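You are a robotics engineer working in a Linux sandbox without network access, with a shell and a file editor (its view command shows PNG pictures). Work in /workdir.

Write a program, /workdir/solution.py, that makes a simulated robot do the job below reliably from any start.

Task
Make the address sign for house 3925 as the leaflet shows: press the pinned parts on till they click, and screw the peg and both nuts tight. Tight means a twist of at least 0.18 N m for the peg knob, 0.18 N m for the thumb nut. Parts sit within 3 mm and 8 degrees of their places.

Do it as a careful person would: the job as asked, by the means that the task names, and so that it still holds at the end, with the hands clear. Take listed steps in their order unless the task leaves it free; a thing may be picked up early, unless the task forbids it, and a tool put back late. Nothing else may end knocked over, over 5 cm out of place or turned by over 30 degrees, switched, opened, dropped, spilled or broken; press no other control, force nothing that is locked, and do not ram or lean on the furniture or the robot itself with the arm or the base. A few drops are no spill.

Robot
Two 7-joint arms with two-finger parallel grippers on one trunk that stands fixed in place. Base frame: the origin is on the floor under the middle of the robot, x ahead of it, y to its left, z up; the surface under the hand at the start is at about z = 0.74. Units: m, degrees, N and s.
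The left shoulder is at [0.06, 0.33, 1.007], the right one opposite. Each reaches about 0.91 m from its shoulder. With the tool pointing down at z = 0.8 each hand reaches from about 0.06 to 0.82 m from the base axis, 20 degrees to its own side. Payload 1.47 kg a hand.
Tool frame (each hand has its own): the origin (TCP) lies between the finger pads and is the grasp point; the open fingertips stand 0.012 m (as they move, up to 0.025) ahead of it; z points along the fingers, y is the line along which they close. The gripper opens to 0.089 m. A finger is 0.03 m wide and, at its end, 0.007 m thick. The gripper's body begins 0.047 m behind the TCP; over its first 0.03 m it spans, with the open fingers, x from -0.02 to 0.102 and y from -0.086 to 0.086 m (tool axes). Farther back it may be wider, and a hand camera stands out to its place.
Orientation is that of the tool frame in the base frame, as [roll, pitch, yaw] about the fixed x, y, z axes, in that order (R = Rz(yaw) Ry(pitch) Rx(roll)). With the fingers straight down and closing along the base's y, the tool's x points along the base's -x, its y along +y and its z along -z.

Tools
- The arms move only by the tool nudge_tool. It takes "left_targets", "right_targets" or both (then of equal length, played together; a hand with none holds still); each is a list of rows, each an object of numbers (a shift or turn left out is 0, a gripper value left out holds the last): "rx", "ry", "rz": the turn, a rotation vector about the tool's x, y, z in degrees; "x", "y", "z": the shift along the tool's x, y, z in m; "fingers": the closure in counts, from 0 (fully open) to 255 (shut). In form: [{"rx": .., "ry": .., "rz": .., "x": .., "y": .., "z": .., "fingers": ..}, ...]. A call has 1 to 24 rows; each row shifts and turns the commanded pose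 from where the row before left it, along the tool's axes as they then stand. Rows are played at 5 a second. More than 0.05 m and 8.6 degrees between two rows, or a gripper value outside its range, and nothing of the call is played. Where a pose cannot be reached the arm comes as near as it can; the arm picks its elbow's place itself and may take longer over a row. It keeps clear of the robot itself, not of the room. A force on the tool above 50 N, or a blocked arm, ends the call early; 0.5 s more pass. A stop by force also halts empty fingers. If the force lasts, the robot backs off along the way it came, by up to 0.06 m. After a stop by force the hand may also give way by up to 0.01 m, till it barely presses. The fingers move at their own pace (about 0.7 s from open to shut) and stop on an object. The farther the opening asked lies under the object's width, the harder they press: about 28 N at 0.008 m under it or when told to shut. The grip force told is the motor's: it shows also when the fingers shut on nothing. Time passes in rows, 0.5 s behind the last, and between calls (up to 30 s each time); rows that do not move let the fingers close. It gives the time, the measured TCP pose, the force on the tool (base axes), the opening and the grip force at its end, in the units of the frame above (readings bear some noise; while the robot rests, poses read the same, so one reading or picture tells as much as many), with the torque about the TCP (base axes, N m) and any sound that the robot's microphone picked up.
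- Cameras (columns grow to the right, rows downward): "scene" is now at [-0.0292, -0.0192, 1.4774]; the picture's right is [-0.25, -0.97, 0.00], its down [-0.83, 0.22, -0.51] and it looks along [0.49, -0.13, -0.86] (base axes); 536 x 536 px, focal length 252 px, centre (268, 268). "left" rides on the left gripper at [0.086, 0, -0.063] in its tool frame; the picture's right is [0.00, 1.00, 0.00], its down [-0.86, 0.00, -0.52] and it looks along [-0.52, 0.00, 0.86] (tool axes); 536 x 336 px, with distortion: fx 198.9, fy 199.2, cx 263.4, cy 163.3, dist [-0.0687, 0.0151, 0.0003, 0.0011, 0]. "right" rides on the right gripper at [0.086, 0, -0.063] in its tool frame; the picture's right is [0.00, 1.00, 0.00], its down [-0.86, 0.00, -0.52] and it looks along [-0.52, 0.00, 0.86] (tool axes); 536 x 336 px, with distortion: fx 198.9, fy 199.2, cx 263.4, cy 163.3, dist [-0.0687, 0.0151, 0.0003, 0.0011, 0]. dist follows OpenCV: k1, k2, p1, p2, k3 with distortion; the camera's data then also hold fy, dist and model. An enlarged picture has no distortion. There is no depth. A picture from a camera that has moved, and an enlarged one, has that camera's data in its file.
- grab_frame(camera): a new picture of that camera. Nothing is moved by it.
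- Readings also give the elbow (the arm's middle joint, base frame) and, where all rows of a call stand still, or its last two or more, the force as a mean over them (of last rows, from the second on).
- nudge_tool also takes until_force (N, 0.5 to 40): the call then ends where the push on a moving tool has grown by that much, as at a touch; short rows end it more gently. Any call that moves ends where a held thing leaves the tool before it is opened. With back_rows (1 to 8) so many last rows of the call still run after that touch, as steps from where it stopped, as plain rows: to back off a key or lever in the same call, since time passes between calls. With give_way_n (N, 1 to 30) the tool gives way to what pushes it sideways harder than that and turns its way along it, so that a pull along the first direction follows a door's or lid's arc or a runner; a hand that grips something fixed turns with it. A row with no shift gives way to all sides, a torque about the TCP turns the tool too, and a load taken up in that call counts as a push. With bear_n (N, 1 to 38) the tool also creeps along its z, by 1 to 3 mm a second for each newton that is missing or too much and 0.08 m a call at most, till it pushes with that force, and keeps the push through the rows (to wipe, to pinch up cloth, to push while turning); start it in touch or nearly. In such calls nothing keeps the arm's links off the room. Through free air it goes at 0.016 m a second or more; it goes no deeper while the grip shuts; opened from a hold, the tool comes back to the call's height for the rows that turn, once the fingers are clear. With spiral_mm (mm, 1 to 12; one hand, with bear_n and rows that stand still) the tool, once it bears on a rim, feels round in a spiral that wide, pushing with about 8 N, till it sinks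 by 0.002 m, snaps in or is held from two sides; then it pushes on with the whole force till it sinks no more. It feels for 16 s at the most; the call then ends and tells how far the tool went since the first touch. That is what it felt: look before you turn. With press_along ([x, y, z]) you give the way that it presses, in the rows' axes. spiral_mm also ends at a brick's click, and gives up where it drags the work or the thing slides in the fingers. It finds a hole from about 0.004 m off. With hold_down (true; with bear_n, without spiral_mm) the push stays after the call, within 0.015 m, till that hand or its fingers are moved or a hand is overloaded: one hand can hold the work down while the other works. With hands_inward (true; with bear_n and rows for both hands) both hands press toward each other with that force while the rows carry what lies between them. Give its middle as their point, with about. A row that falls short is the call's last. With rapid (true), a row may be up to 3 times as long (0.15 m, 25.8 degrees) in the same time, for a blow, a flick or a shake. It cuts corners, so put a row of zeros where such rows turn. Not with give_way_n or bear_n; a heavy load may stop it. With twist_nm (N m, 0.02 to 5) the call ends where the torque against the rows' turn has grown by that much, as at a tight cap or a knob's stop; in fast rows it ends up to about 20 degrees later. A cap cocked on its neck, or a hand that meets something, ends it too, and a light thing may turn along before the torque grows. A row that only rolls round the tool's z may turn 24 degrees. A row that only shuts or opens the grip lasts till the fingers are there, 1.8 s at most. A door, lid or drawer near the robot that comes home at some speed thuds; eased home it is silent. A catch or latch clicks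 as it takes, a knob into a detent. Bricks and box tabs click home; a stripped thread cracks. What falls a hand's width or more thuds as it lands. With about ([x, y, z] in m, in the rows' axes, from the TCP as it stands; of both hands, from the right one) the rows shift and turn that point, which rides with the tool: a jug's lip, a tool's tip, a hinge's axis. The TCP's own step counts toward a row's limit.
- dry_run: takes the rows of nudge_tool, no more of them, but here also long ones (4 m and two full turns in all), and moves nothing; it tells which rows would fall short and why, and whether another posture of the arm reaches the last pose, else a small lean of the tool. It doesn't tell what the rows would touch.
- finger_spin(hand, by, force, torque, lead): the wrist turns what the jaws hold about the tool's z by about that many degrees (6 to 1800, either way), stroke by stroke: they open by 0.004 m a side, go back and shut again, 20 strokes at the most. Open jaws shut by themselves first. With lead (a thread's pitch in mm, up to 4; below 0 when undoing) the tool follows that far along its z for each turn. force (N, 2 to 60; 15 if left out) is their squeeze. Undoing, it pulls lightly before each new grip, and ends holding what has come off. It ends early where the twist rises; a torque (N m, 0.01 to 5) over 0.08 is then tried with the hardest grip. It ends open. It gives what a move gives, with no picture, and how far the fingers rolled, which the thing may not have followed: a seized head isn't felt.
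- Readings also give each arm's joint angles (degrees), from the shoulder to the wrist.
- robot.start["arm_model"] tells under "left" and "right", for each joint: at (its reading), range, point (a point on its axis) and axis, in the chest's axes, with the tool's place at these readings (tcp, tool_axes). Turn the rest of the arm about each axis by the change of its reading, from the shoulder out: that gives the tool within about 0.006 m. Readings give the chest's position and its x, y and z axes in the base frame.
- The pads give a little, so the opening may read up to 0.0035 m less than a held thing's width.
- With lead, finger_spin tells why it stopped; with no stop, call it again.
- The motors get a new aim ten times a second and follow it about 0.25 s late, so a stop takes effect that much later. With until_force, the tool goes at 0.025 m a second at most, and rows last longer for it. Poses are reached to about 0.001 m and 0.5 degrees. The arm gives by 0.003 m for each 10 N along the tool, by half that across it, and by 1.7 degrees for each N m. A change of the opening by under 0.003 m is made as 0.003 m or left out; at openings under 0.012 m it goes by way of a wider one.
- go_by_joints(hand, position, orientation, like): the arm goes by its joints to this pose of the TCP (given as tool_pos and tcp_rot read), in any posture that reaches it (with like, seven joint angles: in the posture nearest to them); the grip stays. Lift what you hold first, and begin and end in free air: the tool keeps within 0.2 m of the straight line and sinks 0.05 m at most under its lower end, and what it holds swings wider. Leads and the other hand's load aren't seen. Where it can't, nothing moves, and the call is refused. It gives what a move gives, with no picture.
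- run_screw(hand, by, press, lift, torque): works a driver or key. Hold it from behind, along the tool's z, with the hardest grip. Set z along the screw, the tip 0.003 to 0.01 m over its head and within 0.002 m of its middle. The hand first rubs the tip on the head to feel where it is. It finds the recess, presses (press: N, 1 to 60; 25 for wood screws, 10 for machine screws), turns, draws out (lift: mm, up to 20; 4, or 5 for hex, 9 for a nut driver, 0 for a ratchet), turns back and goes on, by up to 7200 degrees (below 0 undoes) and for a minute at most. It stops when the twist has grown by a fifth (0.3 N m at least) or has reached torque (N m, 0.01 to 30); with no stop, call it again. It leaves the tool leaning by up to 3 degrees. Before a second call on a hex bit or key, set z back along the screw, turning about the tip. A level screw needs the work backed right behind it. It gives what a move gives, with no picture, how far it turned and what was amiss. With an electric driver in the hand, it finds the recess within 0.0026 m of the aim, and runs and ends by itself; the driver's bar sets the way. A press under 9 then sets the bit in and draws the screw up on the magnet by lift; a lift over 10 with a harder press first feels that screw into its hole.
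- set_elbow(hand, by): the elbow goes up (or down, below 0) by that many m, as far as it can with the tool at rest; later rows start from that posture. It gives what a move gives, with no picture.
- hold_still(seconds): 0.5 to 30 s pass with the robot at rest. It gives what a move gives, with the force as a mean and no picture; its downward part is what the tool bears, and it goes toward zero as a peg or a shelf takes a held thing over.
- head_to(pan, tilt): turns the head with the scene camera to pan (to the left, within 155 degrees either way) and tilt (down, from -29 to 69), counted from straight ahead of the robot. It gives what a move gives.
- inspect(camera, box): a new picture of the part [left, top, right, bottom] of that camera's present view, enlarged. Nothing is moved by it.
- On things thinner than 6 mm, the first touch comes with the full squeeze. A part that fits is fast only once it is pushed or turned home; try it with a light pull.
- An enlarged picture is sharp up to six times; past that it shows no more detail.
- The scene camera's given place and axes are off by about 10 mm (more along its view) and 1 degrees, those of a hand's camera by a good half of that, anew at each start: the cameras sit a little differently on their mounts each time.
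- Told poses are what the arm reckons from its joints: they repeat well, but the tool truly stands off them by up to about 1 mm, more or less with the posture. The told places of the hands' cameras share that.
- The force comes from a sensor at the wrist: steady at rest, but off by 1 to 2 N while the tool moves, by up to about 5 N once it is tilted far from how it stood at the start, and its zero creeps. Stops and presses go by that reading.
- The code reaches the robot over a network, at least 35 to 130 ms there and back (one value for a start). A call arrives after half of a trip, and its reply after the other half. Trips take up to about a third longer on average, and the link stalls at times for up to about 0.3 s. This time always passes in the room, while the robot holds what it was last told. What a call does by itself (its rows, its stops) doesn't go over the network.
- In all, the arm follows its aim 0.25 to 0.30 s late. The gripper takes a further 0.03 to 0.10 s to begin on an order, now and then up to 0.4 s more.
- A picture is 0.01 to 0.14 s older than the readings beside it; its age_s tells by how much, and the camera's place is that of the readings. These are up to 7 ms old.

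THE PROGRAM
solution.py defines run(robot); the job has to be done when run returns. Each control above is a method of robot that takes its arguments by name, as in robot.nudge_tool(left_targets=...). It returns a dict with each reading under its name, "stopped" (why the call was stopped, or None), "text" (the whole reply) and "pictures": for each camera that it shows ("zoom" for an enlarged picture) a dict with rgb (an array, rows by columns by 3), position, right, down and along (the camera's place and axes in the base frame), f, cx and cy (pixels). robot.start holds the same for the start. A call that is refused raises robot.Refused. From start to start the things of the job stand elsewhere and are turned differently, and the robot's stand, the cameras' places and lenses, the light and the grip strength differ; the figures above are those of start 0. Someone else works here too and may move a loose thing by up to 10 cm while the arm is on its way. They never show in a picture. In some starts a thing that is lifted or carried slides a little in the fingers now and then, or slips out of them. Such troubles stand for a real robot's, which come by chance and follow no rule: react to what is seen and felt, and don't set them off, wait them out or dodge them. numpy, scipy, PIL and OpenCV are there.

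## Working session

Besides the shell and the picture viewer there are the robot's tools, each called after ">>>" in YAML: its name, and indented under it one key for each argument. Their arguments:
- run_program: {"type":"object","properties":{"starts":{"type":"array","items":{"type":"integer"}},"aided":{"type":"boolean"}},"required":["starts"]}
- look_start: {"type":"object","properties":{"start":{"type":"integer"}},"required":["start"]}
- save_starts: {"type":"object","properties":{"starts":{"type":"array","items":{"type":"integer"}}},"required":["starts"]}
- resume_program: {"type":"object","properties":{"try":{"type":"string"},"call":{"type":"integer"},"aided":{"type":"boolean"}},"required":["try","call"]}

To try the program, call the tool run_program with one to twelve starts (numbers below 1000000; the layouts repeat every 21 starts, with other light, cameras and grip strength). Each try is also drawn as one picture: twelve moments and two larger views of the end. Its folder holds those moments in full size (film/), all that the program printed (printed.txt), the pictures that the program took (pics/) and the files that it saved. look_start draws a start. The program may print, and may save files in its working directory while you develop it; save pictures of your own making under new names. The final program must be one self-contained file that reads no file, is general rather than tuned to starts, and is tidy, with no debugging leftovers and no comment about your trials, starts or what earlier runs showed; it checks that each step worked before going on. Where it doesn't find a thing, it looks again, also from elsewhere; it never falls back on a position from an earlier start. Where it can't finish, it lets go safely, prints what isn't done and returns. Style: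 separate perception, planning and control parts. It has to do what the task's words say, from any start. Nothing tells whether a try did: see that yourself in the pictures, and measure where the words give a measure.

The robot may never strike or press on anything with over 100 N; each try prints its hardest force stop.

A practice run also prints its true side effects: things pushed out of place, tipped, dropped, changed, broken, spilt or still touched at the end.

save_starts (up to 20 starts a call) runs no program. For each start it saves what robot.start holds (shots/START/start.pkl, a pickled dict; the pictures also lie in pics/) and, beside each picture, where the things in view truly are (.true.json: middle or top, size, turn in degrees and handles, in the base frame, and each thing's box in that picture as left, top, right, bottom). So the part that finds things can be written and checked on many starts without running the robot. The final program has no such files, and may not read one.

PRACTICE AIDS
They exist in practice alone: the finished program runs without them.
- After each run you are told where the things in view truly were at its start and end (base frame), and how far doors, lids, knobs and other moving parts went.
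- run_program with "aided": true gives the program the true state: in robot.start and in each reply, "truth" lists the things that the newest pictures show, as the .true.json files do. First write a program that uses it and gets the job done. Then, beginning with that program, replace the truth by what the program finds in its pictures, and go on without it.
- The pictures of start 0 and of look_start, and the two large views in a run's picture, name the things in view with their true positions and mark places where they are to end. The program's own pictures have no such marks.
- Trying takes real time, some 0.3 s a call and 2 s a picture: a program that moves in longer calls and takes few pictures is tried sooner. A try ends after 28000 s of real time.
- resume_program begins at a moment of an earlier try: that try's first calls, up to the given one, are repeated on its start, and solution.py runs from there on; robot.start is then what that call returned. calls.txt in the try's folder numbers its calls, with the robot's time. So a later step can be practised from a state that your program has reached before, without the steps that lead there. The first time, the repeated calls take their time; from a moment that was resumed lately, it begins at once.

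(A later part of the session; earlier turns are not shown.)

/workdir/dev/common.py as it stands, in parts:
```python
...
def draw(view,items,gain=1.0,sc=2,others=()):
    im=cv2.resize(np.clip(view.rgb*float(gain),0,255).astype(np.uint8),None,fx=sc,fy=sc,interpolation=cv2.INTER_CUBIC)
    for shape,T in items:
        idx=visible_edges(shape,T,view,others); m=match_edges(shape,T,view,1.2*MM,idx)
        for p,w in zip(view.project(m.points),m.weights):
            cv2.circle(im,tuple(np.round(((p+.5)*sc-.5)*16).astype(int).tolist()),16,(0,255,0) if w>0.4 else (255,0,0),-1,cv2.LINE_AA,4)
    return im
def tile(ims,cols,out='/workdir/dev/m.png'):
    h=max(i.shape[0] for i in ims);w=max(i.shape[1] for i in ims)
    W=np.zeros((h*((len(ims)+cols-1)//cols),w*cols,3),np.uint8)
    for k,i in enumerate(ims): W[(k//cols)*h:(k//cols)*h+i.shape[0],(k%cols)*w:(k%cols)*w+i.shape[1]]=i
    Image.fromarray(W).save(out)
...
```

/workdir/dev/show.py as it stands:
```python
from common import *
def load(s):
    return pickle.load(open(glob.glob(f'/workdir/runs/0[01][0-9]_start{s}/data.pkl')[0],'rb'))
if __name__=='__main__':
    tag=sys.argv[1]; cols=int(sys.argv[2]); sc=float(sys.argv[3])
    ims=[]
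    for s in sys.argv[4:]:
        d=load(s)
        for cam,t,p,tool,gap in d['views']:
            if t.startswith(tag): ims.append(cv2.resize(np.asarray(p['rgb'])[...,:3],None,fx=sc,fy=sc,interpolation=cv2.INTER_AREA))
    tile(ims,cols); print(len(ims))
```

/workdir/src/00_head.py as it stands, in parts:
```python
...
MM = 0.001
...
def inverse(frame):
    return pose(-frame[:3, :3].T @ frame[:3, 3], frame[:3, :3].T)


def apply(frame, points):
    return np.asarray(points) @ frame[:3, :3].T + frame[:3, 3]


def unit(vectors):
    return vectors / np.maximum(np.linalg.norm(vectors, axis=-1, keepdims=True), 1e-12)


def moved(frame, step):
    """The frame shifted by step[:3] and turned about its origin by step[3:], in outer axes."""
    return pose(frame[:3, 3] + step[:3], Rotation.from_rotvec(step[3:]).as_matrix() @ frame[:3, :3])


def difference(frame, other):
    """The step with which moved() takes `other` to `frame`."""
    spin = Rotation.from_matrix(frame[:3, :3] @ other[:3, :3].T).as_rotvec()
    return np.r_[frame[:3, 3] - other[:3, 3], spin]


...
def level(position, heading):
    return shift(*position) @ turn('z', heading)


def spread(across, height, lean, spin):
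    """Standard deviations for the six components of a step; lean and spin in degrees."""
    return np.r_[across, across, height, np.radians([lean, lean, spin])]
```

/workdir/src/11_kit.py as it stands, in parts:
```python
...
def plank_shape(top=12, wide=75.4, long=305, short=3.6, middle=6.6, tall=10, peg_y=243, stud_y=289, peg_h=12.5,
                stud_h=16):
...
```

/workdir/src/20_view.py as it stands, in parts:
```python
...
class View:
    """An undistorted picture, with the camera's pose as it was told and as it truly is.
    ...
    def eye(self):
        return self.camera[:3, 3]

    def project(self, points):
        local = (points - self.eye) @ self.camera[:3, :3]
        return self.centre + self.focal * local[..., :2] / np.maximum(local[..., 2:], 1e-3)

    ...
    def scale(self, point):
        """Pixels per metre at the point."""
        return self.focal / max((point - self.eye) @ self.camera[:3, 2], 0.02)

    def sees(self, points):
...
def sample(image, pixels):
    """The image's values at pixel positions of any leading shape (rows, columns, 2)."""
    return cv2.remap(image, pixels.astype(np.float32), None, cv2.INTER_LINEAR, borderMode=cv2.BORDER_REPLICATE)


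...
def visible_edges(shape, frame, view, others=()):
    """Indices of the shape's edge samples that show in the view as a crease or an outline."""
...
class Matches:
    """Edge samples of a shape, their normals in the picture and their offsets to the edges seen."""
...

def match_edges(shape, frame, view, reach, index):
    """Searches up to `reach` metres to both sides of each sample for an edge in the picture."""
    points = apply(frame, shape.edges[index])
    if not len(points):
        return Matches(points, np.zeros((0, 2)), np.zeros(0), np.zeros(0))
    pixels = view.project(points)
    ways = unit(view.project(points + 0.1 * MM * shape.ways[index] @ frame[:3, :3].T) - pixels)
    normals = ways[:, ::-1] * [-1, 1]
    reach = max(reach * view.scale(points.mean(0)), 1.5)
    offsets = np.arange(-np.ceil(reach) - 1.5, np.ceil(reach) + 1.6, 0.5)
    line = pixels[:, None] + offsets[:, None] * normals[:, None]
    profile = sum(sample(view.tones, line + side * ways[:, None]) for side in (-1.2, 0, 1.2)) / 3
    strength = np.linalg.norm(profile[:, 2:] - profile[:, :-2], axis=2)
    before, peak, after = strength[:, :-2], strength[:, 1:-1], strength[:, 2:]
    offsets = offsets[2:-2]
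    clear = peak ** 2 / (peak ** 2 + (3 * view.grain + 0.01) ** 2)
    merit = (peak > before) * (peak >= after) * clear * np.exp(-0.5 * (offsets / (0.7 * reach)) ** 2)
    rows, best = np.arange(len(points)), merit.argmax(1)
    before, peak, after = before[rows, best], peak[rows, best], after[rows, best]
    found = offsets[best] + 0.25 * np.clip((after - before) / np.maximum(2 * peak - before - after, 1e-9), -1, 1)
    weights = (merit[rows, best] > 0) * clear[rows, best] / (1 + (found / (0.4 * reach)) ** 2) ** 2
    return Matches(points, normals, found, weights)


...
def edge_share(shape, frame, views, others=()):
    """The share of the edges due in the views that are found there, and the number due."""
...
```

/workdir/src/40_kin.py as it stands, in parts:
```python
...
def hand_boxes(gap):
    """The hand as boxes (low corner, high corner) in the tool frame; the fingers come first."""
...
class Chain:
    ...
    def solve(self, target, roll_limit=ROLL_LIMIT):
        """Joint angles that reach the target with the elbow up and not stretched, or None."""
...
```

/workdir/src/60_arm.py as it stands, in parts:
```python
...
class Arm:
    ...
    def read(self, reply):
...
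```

View /workdir/dev/m.png

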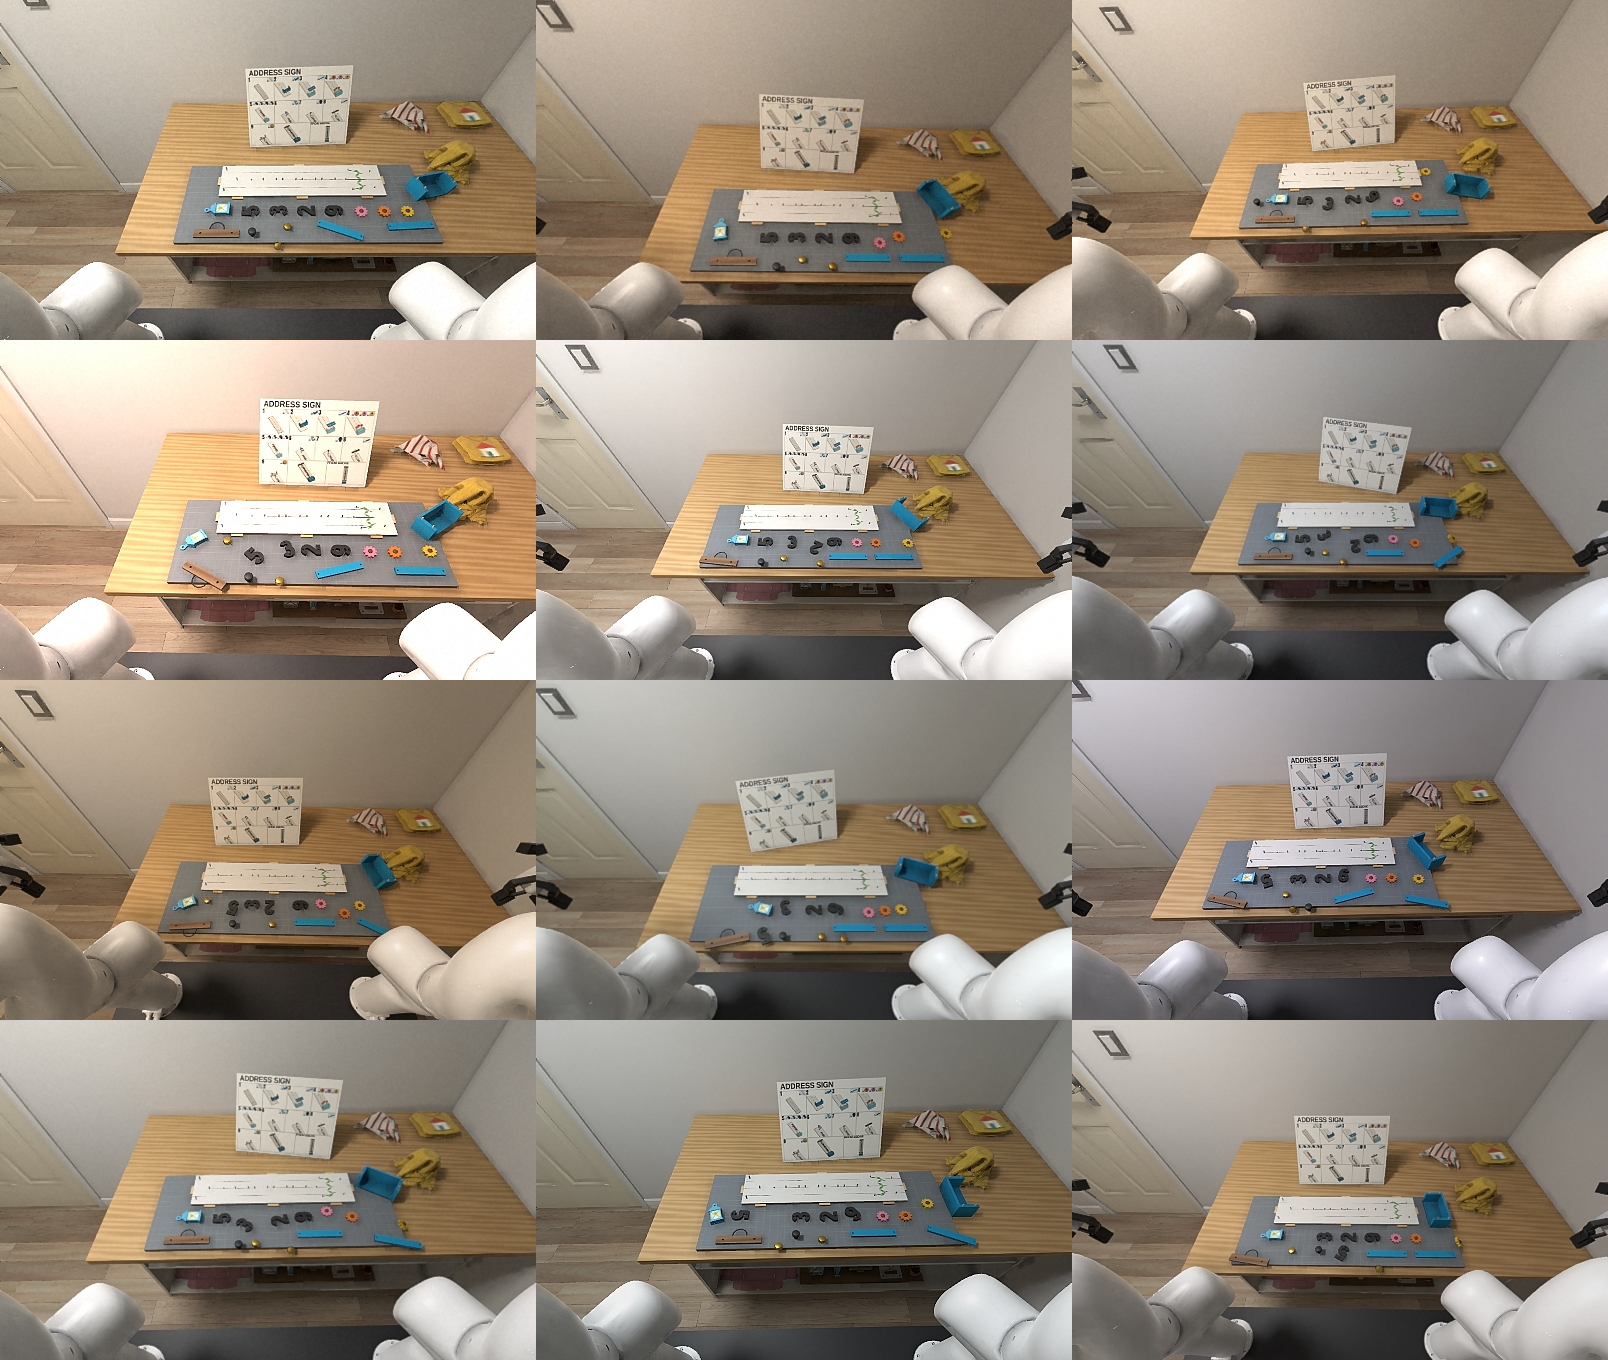

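```bash
cd /workdir; cat > src/22_calib.py <<'E'
def calibrate(plank, frame, views):
    """Fits the plank's pose and each hand camera's place on its mount to views of the plank.

    `views` holds the views of each side. Returns the pose and the correction of each side.
    """
    sides = list(views)
    corrections = {side: np.eye(4) for side in sides}
    slack = np.r_[spread(0.03, 0.004, 0.15, 3), np.tile(spread(0.004, 0.005, 0.5, 0.5), len(sides))]
    anchor = frame
    for reach in (12, 9, 6, 4, 2.5, 1.5, 1.0, 0.7, 0.5):
        visible = {view: visible_edges(plank, frame, view) for side in sides for view in views[side]}
        if reach > 3:
            rim = np.abs(plank.edges[:, :2] / plank.high[:2]).max(1) > 0.99
            visible = {view: index[rim[index]] for view, index in visible.items()}
        for _ in range(3):
            normal = np.diag(1 / slack ** 2)
            target = normal @ np.concatenate([difference(anchor, frame),
                                              *(difference(np.eye(4), corrections[side]) for side in sides)])
            for number, side in enumerate(sides, 1):
                for view in views[side]:
                    matches = match_edges(plank, frame, view, reach * MM, visible[view])
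                    slopes = np.zeros((len(matches.points), len(slack)))
                    slopes[:, :6] = matches.slopes(view, frame[:3, 3])
                    slopes[:, 6 * number:6 * number + 6] = (-matches.slopes(view, view.eye)
                                                            @ np.kron(np.eye(2), view.told[:3, :3]))
                    weighted = slopes.T * matches.weights / (4 + 2 * reach ** 2)
                    normal, target = normal + weighted @ slopes, target + weighted @ matches.offsets
            steps = np.linalg.solve(normal, target).reshape(-1, 6)
            frame = moved(frame, steps[0])
            for side, step in zip(sides, steps[1:]):
                corrections[side] = moved(corrections[side], step)
                for view in views[side]:
                    view.camera = view.told @ corrections[side]
    return frame, corrections


E
cd dev; cat >> show.py <<'E'
STARTS=(0,1,2,3,4,5,6,7,8,11,13,18)
def mkviews(d):
    out=[]
    for cam,t,p,tool,gap in d['views']:
        v=View(p,blinds=[] if tool is None else [(tool,l-MM,h+MM) for l,h in hand_boxes(gap)[:10]]); v.cam=cam; v.tag=t; out.append(v)
    return out
E
cat > t4.py <<'E'
from show import *
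P=plank_shape(); rng=np.random.default_rng(0)
for s in STARTS:
    d=load(s); V=mkviews(d); T0=level((*d['plank'],0.755),0)
    for k in range(3):
        for v in V: v.camera=v.told
        vs={c:[v for v in V if v.cam==c and v.tag in('survey','cal')] for c in('left','right')}
        t=time.time()
        T,C=calibrate(P,moved(T0,rng.normal(size=6)*spread(.004,.001,0,.3)*(k>0)),vs)
        print(s,'%.1fs'%(time.time()-t),(difference(T,T0)*1000).round(1),*[(difference(C[c],np.eye(4))*1000).round(1) for c in C], '%.2f'%min(edge_share(P,T,[v])[0] for c in vs for v in vs[c]))
E
python3 t4.py
```

```text
0 1.1s [ 0.1 -0.   0.  -0.   0.4 -1. ] [ 4.3 -3.2  5.  -2.5 -8.4  5.6] [-0.3  1.8  1.  -6.1  1.2 -5.2] 0.38
0 1.1s [ 0.1 -0.   0.  -0.   0.3 -1. ] [ 4.3 -3.2  5.  -2.5 -8.4  5.6] [-0.3  1.8  1.  -6.1  1.2 -5.2] 0.38
0 1.1s [ 0.  -0.  -0.   0.3  0.4 -0.9] [ 3.5 -1.4  4.8  5.6 -5.1  5.5] [-0.3  1.7  1.1 -6.1  1.2 -5.3] 0.20
1 1.2s [ 0.3  0.1 -0.2 -0.1 -0.5 -0.7] [ 0.8 -0.1 -0.9 -2.9  1.  -5.2] [-0.   4.6  0.5  1.6 -9.  -6.5] 0.38
1 1.2s [ 0.3  0.1 -0.2 -0.1 -0.5 -0.7] [ 0.8 -0.1 -0.9 -2.9  1.  -5.2] [-0.   4.6  0.5  1.6 -9.  -6.5] 0.38
1 1.2s [ 0.3  0.1 -0.2 -0.2 -0.5 -0.7] [ 0.8 -0.1 -0.9 -2.9  1.  -5.2] [-0.   4.6  0.5  1.6 -9.  -6.5] 0.38
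2 1.3s [ 0.2  0.8  1.6 -1.6 -0.3 -1.6] [-0.7  3.  -9.6 -5.   2.4  7.8] [ 0.6  1.3 -1.7  6.  -1.6  9. ] 0.31
2 1.3s [ 0.9  0.2  1.1 -1.4 -1.1  0.9] [-1.2  2.7 -9.3 -5.   4.9  6.9] [  0.7  -4.9  -0.1 -14.7  -0.7   2. ] 0.10
2 1.2s [ 2.3  3.7  2.3  1.3 -0.3 -1.1] [  2.6   2.9  -8.4   0.3 -10.6   2.6] [ 1.   0.1  4.6  0.4 -4.1  7.2] 0.06
3 1.2s [-0.1  0.4  0.3  0.3  0.1 -0.7] [ 0.1 -2.   5.9  6.5 -7.8 -4.7] [-0.3 -1.   4.7  4.2 -8.1  3. ] 0.46
3 1.1s [-0.1  0.4  0.3  0.3  0.1 -0.7] [ 0.2 -2.   5.9  6.5 -7.8 -4.7] [-0.3 -1.   4.6  4.2 -8.1  3. ] 0.46
3 1.1s [-0.1  0.4  0.3  0.3  0.1 -0.7] [ 0.2 -2.   5.9  6.5 -7.8 -4.7] [-0.3 -1.   4.7  4.1 -8.1  3. ] 0.46
4 1.1s [ 0.2  0.1  1.   0.1 -0.5  2.3] [  4.1   0.6 -10.3  -0.5   1.2  -3.6] [-4.8  7.1  4.5  3.  -0.6 -5.5] 0.18
4 1.1s [0.4 0.1 1.  0.2 0.1 1.6] [ 3.6  1.5 -9.1  3.4  1.3 -3.1] [-4.7  7.1  4.5  3.  -1.1 -5. ] 0.15
4 1.3s [ 0.2  0.2  0.3 -1.3 -0.7  2.5] [  5.9  -0.  -12.7  -5.3  -0.4  -6.3] [-4.8  6.9  4.8  2.5 -0.4 -5.8] 0.36
5 1.3s [ 0.2  0.4  1.6  1.4 -0.2 -2.1] [-6.3 -0.4  6.5  5.6 -8.3 -3. ] [ 1.6 -1.5 -4.9  0.7  3.9 -0.9] 0.32
5 1.3s [ 0.3 -0.4  0.5  0.2 -0.2 -2.4] [-6.6 -1.2  7.8  5.2 -5.9 -1.7] [ 1.  -1.2 -4.3  1.4  6.4  0.6] 0.30
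5 1.3s [ 0.3 -0.4  0.6  0.1 -0.2 -2.4] [-6.6 -1.2  7.7  5.2 -5.9 -1.7] [ 1.  -1.2 -4.4  1.4  6.4  0.6] 0.30
6 1.1s [-0.5  0.2  0.4 -0.4  0.3  1.5] [ 0.1 -1.2  0.8 -0.8  4.1  3.6] [  2.1   3.9   4.5 -12.7  -1.4   4.8] 0.39
6 1.0s [-0.5  0.2  0.4 -0.4  0.3  1.5] [ 0.1 -1.2  0.8 -0.8  4.1  3.6] [  2.1   3.9   4.4 -12.7  -1.4   4.8] 0.39
6 1.2s [-0.5  0.2  0.4 -0.4  0.3  1.5] [ 0.1 -1.2  0.8 -0.8  4.1  3.6] [  2.1   3.9   4.5 -12.7  -1.4   4.8] 0.39
7 1.2s [-0.9  0.3 -0.4  1.2  1.5  0.3] [-3.3  1.9  2.3 -5.4  5.3 -3.3] [-0.4 -2.4 -5.3 -5.6  2.9 -3.4] 0.06
7 1.2s [-0.8  0.4 -0.2  1.3  2.  -0.4] [-5.4  6.5 15.2 -1.3 -0.1 -3.2] [-0.2 -2.3 -5.4 -5.6  2.3 -2.9] 0.43
7 1.2s [-4.   2.8 -1.6 -0.9  0.1  5. ] [-3.2  3.6  8.4  7.6 -5.6 -6.2] [ 0.2 -2.   1.2 -4.2  0.7 -6.5] 0.06
8 1.3s [0.  0.8 0.6 0.5 0.4 0.5] [-0.6  4.3  3.7  2.6 -1.1 -4.8] [-1.8 -1.7 16.7  0.2 -9.  -5.3] 0.32
8 1.2s [0.  0.8 0.6 0.5 0.4 0.5] [-0.6  4.3  3.7  2.6 -1.1 -4.8] [-1.8 -1.7 16.7  0.2 -9.  -5.3] 0.32
8 1.2s [0.  0.8 0.6 0.5 0.4 0.5] [-0.6  4.3  3.7  2.6 -1.1 -4.8] [-1.9 -1.7 16.7  0.2 -9.  -5.3] 0.32
11 1.3s [ 0.5 -0.3 -0.4  0.7 -0.6  1.4] [ 0.5 -0.5  9.5  1.4  1.8 -7.5] [-3.8 -7.6 -3.8 -1.5 -3.1 -7.6] 0.42
11 1.4s [ 1.2 -0.3  0.9 -1.6  0.8  4.7] [ -0.1   0.2   8.7   3.3   4.3 -10. ] [-5.7 -6.6 -1.8 -6.1  6.5 -8.5] 0.09
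11 1.3s [ 1.5 -0.3  0.5 -0.9  0.7  6. ] [ -0.2   0.2   8.9   3.7   4.8 -10.9] [-3.9 -3.   3.   2.8 -0.1 -5.6] 0.08
13 1.2s [-0.7 -0.3  0.9 -0.2  0.3  0.3] [ -6.5   4.9 -11.4   2.1  10.8  -1.5] [-1.2  2.3  1.1  3.6  1.5 10.4] 0.07
13 1.3s [-0.6 -0.4  0.5  0.5  0.4  0.3] [ -6.5   4.7 -11.1   2.   10.9  -1.4] [  2.   -4.  -11.   -5.5   3.2   7.8] 0.44
13 1.3s [ 1.7 -0.9 -1.8 -0.5  0.   9.1] [-4.3  3.  -8.7 -1.4  2.7 -7.4] [ 2.1 -0.3  4.7  9.   2.1  2.8] 0.06
18 1.4s [ 0.2 -0.1  0.6 -1.   0.2  0.7] [-4.1 -4.9  2.5 -8.6 -8.6  5.5] [-1.2  2.7 10.2 -7.4 -3.3 -1.6] 0.40
18 1.3s [ 0.2 -0.1  0.5 -1.   0.2  0.7] [-4.1 -4.9  2.5 -8.6 -8.6  5.5] [-1.2  2.7 10.2 -7.4 -3.3 -1.6] 0.40
18 1.3s [ 0.2 -0.1  0.5 -1.   0.2  0.7] [-4.1 -4.9  2.5 -8.6 -8.6  5.5] [-1.2  2.7 10.2 -7.4 -3.3 -1.6] 0.40
```

```bash
cd /workdir; python3 - <<'E'
s=open('src/22_calib.py').read()
s='''def match_rim(plank, frame, view, reach):
    """Searches across the outline of the plank's top for the place where its white ends."""
    on_top = np.abs(plank.edges[:, 2] - PLANK_TOP) < 0.1 * MM
    index = np.flatnonzero(on_top & (np.abs(plank.edges[:, :2] / plank.high[:2]).max(1) > 0.99))
    index = index[view.sees(apply(frame, plank.edges[index]))]
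    points, pixels, _, normals = edge_lines(plank, frame, view, index)
    reach = reach * view.scale(points.mean(0))
    offsets = np.arange(-np.ceil(reach) - 3, np.ceil(reach) + 4)
    white = np.exp(sample(view.tones, pixels[:, None] + offsets[:, None] * normals[:, None])[..., 2])
    fall = white[:, :-4] - white[:, 4:]
    found = offsets[2:-2][fall.argmax(1)]
    clear = np.clip(4 * fall.max(1) / white.max(1), 0, 1)
    return Matches(points, normals, found, clear / (1 + (found / (0.4 * reach)) ** 2) ** 2)


'''+s
s=s.replace('''    for reach in (12, 9, 6, 4, 2.5, 1.5, 1.0, 0.7, 0.5):
        visible = {view: visible_edges(plank, frame, view) for side in sides for view in views[side]}
        if reach > 3:
            rim = np.abs(plank.edges[:, :2] / plank.high[:2]).max(1) > 0.99
            visible = {view: index[rim[index]] for view, index in visible.items()}
''','''    for reach in (30, 18, 10, 6, 3, 1.5, 1.0, 0.7, 0.5):
        visible = {view: visible_edges(plank, frame, view) for side in sides for view in views[side]}
''')
s=s.replace('''                    matches = match_edges(plank, frame, view, reach * MM, visible[view])
''','''                    matches = (match_rim(plank, frame, view, reach * MM) if reach > 2
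                               else match_edges(plank, frame, view, reach * MM, visible[view]))
''').replace('spread(0.004, 0.005, 0.5, 0.5)','spread(0.005, 0.01, 0.5, 0.5)').replace('(4 + 2 * reach ** 2)','(4 + reach ** 2)')
open('src/22_calib.py','w').write(s)
s=open('src/20_view.py').read()
s=s.replace('''def match_edges(shape, frame, view, reach, index):
    """Searches up to `reach` metres to both sides of each sample for an edge in the picture."""
    points = apply(frame, shape.edges[index])
    if not len(points):
        return Matches(points, np.zeros((0, 2)), np.zeros(0), np.zeros(0))
    pixels = view.project(points)
    ways = unit(view.project(points + 0.1 * MM * shape.ways[index] @ frame[:3, :3].T) - pixels)
    normals = ways[:, ::-1] * [-1, 1]
''','''def edge_lines(shape, frame, view, index):
    """Edge samples in the base frame and in the picture, with their directions and normals there."""
    points = apply(frame, shape.edges[index])
    pixels = view.project(points)
    ways = unit(view.project(points + 0.1 * MM * shape.ways[index] @ frame[:3, :3].T) - pixels)
    return points, pixels, ways, ways[:, ::-1] * [-1, 1]


def match_edges(shape, frame, view, reach, index):
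    """Searches up to `reach` metres to both sides of each sample for an edge in the picture."""
    points, pixels, ways, normals = edge_lines(shape, frame, view, index)
    if not len(points):
        return Matches(points, normals, np.zeros(0), np.zeros(0))
''')
open('src/20_view.py','w').write(s)
s=open('src/11_kit.py').read()
if 'PLANK_TOP' not in s: s=s+'PLANK_TOP = 12 * MM\n\n\n'
open('src/11_kit.py','w').write(s)
E
cd dev; python3 t4.py
```

```text
0 1.3s [ 0.  -0.1 -0.2 -0.6 -0.3 -0.9] [ 4.3 -3.   5.5 -1.6 -8.2  5.6] [-0.4  1.7  1.1 -6.1  1.4 -5.3] 0.38
0 1.3s [ 0.  -0.1 -0.2 -0.6 -0.3 -0.9] [ 4.3 -3.   5.5 -1.5 -8.2  5.6] [-0.4  1.7  1.1 -6.1  1.4 -5.3] 0.38
0 1.2s [ 0.  -0.1 -0.2 -0.6 -0.3 -0.9] [ 4.3 -3.   5.5 -1.5 -8.2  5.6] [-0.4  1.7  1.2 -6.1  1.4 -5.3] 0.38
1 1.4s [ 0.3  0.1 -0.2 -0.2 -0.5 -0.7] [ 0.8 -0.1 -0.9 -2.9  1.  -5.2] [-0.1  4.6  0.5  1.6 -8.9 -6.4] 0.38
1 1.3s [ 0.3  0.1 -0.2 -0.2 -0.5 -0.7] [ 0.8 -0.1 -0.9 -2.9  1.  -5.2] [-0.1  4.6  0.5  1.6 -8.9 -6.4] 0.38
1 1.3s [ 0.3  0.1 -0.2 -0.2 -0.5 -0.7] [ 0.8 -0.1 -0.9 -2.9  1.  -5.2] [-0.1  4.6  0.5  1.6 -8.9 -6.4] 0.38
2 1.3s [ 0.2  0.7  1.7 -1.3 -0.3 -1.6] [-0.7  3.  -9.8 -5.1  2.5  7.9] [ 0.6  1.4 -1.8  6.2 -1.8  8.9] 0.31
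2 1.4s [ 0.2  0.7  1.7 -1.3 -0.3 -1.6] [-0.7  3.  -9.8 -5.1  2.5  7.8] [ 0.6  1.4 -1.8  6.2 -1.8  8.9] 0.31
2 1.5s [ 0.2  0.7  1.8 -1.3 -0.3 -1.6] [-0.7  3.  -9.8 -5.1  2.5  7.9] [ 0.6  1.4 -1.8  6.2 -1.8  8.9] 0.32
3 1.3s [-0.1  0.4  0.3  0.3  0.2 -0.7] [ 0.2 -2.   6.   6.5 -7.8 -4.7] [-0.3 -1.   4.7  4.2 -8.1  3. ] 0.46
3 1.3s [-0.1  0.4  0.3  0.3  0.2 -0.7] [ 0.2 -2.   6.   6.5 -7.8 -4.7] [-0.3 -1.   4.7  4.2 -8.1  3. ] 0.46
3 1.3s [-0.1  0.4  0.3  0.3  0.2 -0.7] [ 0.1 -2.1  6.   6.5 -7.8 -4.7] [-0.3 -1.   4.7  4.2 -8.1  3. ] 0.46
4 1.2s [ 0.3  0.2  0.4 -1.1 -0.5  2.5] [  6.   -0.1 -12.9  -5.8  -0.5  -6.5] [-4.8  6.9  4.8  2.6 -0.6 -5.7] 0.37
4 1.4s [ 0.3  0.2  0.4 -1.1 -0.5  2.5] [  6.   -0.1 -12.9  -5.8  -0.5  -6.4] [-4.8  6.9  4.8  2.6 -0.6 -5.7] 0.37
4 1.3s [ 0.2  0.2  0.4 -1.1 -0.5  2.5] [  6.   -0.1 -13.   -5.8  -0.5  -6.5] [-4.8  6.9  4.8  2.6 -0.6 -5.7] 0.37
5 1.3s [ 0.2  0.1  1.5  0.5 -0.5 -2.3] [-6.5 -0.7  6.7  5.2 -7.  -2.5] [ 1.4 -1.2 -4.9  1.1  4.9 -0.3] 0.28
5 1.3s [ 0.2  0.1  1.4  0.7 -0.5 -2.3] [-6.5 -0.7  6.7  5.2 -7.2 -2.5] [ 1.4 -1.3 -4.8  1.2  4.9 -0.4] 0.29
5 1.4s [ 0.2  0.2  1.6  0.8 -0.3 -2.2] [-6.4 -0.6  6.5  5.4 -7.5 -2.7] [ 1.5 -1.4 -5.   0.9  4.4 -0.6] 0.29
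6 1.5s [-0.5  0.2  0.3 -0.1  0.6  1.6] [ 0.1 -1.2  0.8 -1.   4.1  3.5] [  2.2   3.8   4.6 -12.8  -1.6   4.8] 0.39
6 1.4s [-0.5  0.2  0.3 -0.1  0.6  1.6] [ 0.1 -1.2  0.8 -0.9  4.1  3.5] [  2.2   3.8   4.6 -12.8  -1.6   4.8] 0.39
6 1.4s [-0.5  0.2  0.3 -0.1  0.6  1.6] [ 0.1 -1.2  0.8 -1.   4.   3.5] [  2.2   3.8   4.6 -12.8  -1.6   4.8] 0.39
7 1.5s [-0.8  0.4 -0.3  1.1  2.1 -0.4] [-5.4  6.5 15.4 -1.1  0.  -3.1] [-0.3 -2.3 -5.4 -5.6  2.4 -2.8] 0.42
7 1.5s [-0.8  0.4 -0.3  1.1  2.  -0.4] [-5.4  6.5 15.4 -1.1  0.  -3.1] [-0.3 -2.3 -5.4 -5.6  2.4 -2.9] 0.42
7 1.5s [-0.8  0.4 -0.3  1.1  2.  -0.4] [-5.4  6.5 15.4 -1.1  0.  -3.1] [-0.3 -2.3 -5.4 -5.6  2.4 -2.8] 0.42
8 1.3s [0.  0.8 0.5 0.6 0.5 0.5] [-0.6  4.3  3.7  2.6 -1.2 -4.8] [-1.8 -1.7 16.8  0.3 -9.1 -5.3] 0.32
8 1.3s [0.  0.8 0.5 0.6 0.5 0.5] [-0.6  4.3  3.8  2.6 -1.2 -4.8] [-1.8 -1.7 16.9  0.3 -9.1 -5.3] 0.32
8 1.3s [0.  0.8 0.5 0.6 0.5 0.5] [-0.6  4.3  3.8  2.6 -1.2 -4.8] [-1.8 -1.7 16.9  0.3 -9.1 -5.3] 0.32
11 1.5s [ 0.5 -0.4 -0.5  0.6 -0.7  1.4] [ 0.5 -0.5  9.7  1.6  1.8 -7.5] [-3.8 -7.6 -3.8 -1.5 -3.  -7.6] 0.42
11 1.5s [ 0.5 -0.4 -0.5  0.5 -0.7  1.4] [ 0.5 -0.5  9.7  1.6  1.8 -7.5] [-3.8 -7.6 -3.8 -1.5 -3.  -7.6] 0.42
11 1.5s [ 0.5 -0.4 -0.5  0.5 -0.7  1.4] [ 0.5 -0.5  9.7  1.6  1.8 -7.5] [-3.8 -7.6 -3.8 -1.5 -3.  -7.6] 0.42
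13 1.4s [-0.6 -0.4  0.6  0.6  0.3  0.3] [ -6.5   4.8 -11.3   2.   10.9  -1.4] [  2.   -4.  -11.1  -5.6   3.1   7.8] 0.44
13 1.5s [-0.6 -0.4  0.6  0.6  0.3  0.3] [ -6.5   4.8 -11.3   2.   10.9  -1.4] [  2.   -4.  -11.1  -5.6   3.1   7.8] 0.44
13 1.3s [-0.6 -0.4  0.6  0.5  0.3  0.3] [ -6.5   4.8 -11.3   2.   10.9  -1.4] [  2.   -4.  -11.1  -5.6   3.2   7.8] 0.44
18 1.4s [ 0.2 -0.1  0.4 -1.  -0.1  0.7] [-4.1 -4.9  2.7 -8.6 -8.7  5.5] [-1.2  2.6 10.3 -7.4 -3.4 -1.7] 0.40
18 1.4s [ 0.2 -0.1  0.4 -1.  -0.1  0.7] [-4.1 -4.9  2.7 -8.6 -8.7  5.5] [-1.2  2.6 10.3 -7.4 -3.4 -1.7] 0.40
18 1.4s [ 0.2 -0.1  0.4 -1.  -0.2  0.7] [-4.1 -4.9  2.7 -8.6 -8.7  5.5] [-1.2  2.6 10.4 -7.4 -3.4 -1.7] 0.40
```

```bash
cd /workdir/dev; cat > t5.py <<'E'
from show import *
P=plank_shape()
d=load(5); V=mkviews(d); T0=level((*d['plank'],0.755),0)
vs={c:[v for v in V if v.cam==c and v.tag in('survey','cal')] for c in('left','right')}
T,C=calibrate(P,T0,vs)
ims=[draw(v,[(P,T)],1,1.8) for v in (vs['left'][2],vs['left'][4],vs['right'][2],vs['right'][3])]
tile(ims,2)
for c in vs:
    for v in vs[c]:
        m=match_rim(P,T,v,2*MM); m=match_edges(P,T,v,1.2*MM,visible_edges(P,T,v)); loc=apply(inverse(T),m.points); top=(abs(loc[:,2]-.012)<1e-4)&(np.abs(loc[:,:2]/P.high[:2]).max(1)>.99)
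        print(c,v.tag,len(m.points),top.sum(),'%.2f %.2f'%(m.weights[top].mean(),m.weights[~top].mean()),'off %.2f +- %.2f mm'%(np.median(m.offsets[top])/v.scale(m.points.mean(0))*1000,np.std(m.offsets[top])/v.scale(m.points.mean(0))*1000))
E
python3 t5.py
```

```text
left survey 550 119 0.37 0.44 off 0.28 +- 0.72 mm
left survey 1011 202 0.84 0.44 off 0.02 +- 0.23 mm
left cal 355 59 0.81 0.36 off -0.04 +- 0.18 mm
left cal 318 84 0.67 0.51 off -0.23 +- 0.21 mm
left cal 358 83 0.75 0.37 off 0.09 +- 0.20 mm
left cal 444 99 0.45 0.29 off 0.24 +- 0.47 mm
left cal 312 61 0.75 0.59 off 0.03 +- 0.24 mm
right survey 441 96 0.59 0.29 off 0.33 +- 0.42 mm
right survey 866 179 0.62 0.45 off 0.04 +- 0.53 mm
right cal 379 62 0.58 0.35 off -0.01 +- 0.45 mm
right cal 349 85 0.50 0.27 off -0.28 +- 0.52 mm
right cal 355 89 0.58 0.37 off -0.20 +- 0.41 mm
right cal 448 100 0.28 0.29 off 0.34 +- 0.59 mm
right cal 384 67 0.70 0.57 off -0.12 +- 0.27 mm
```

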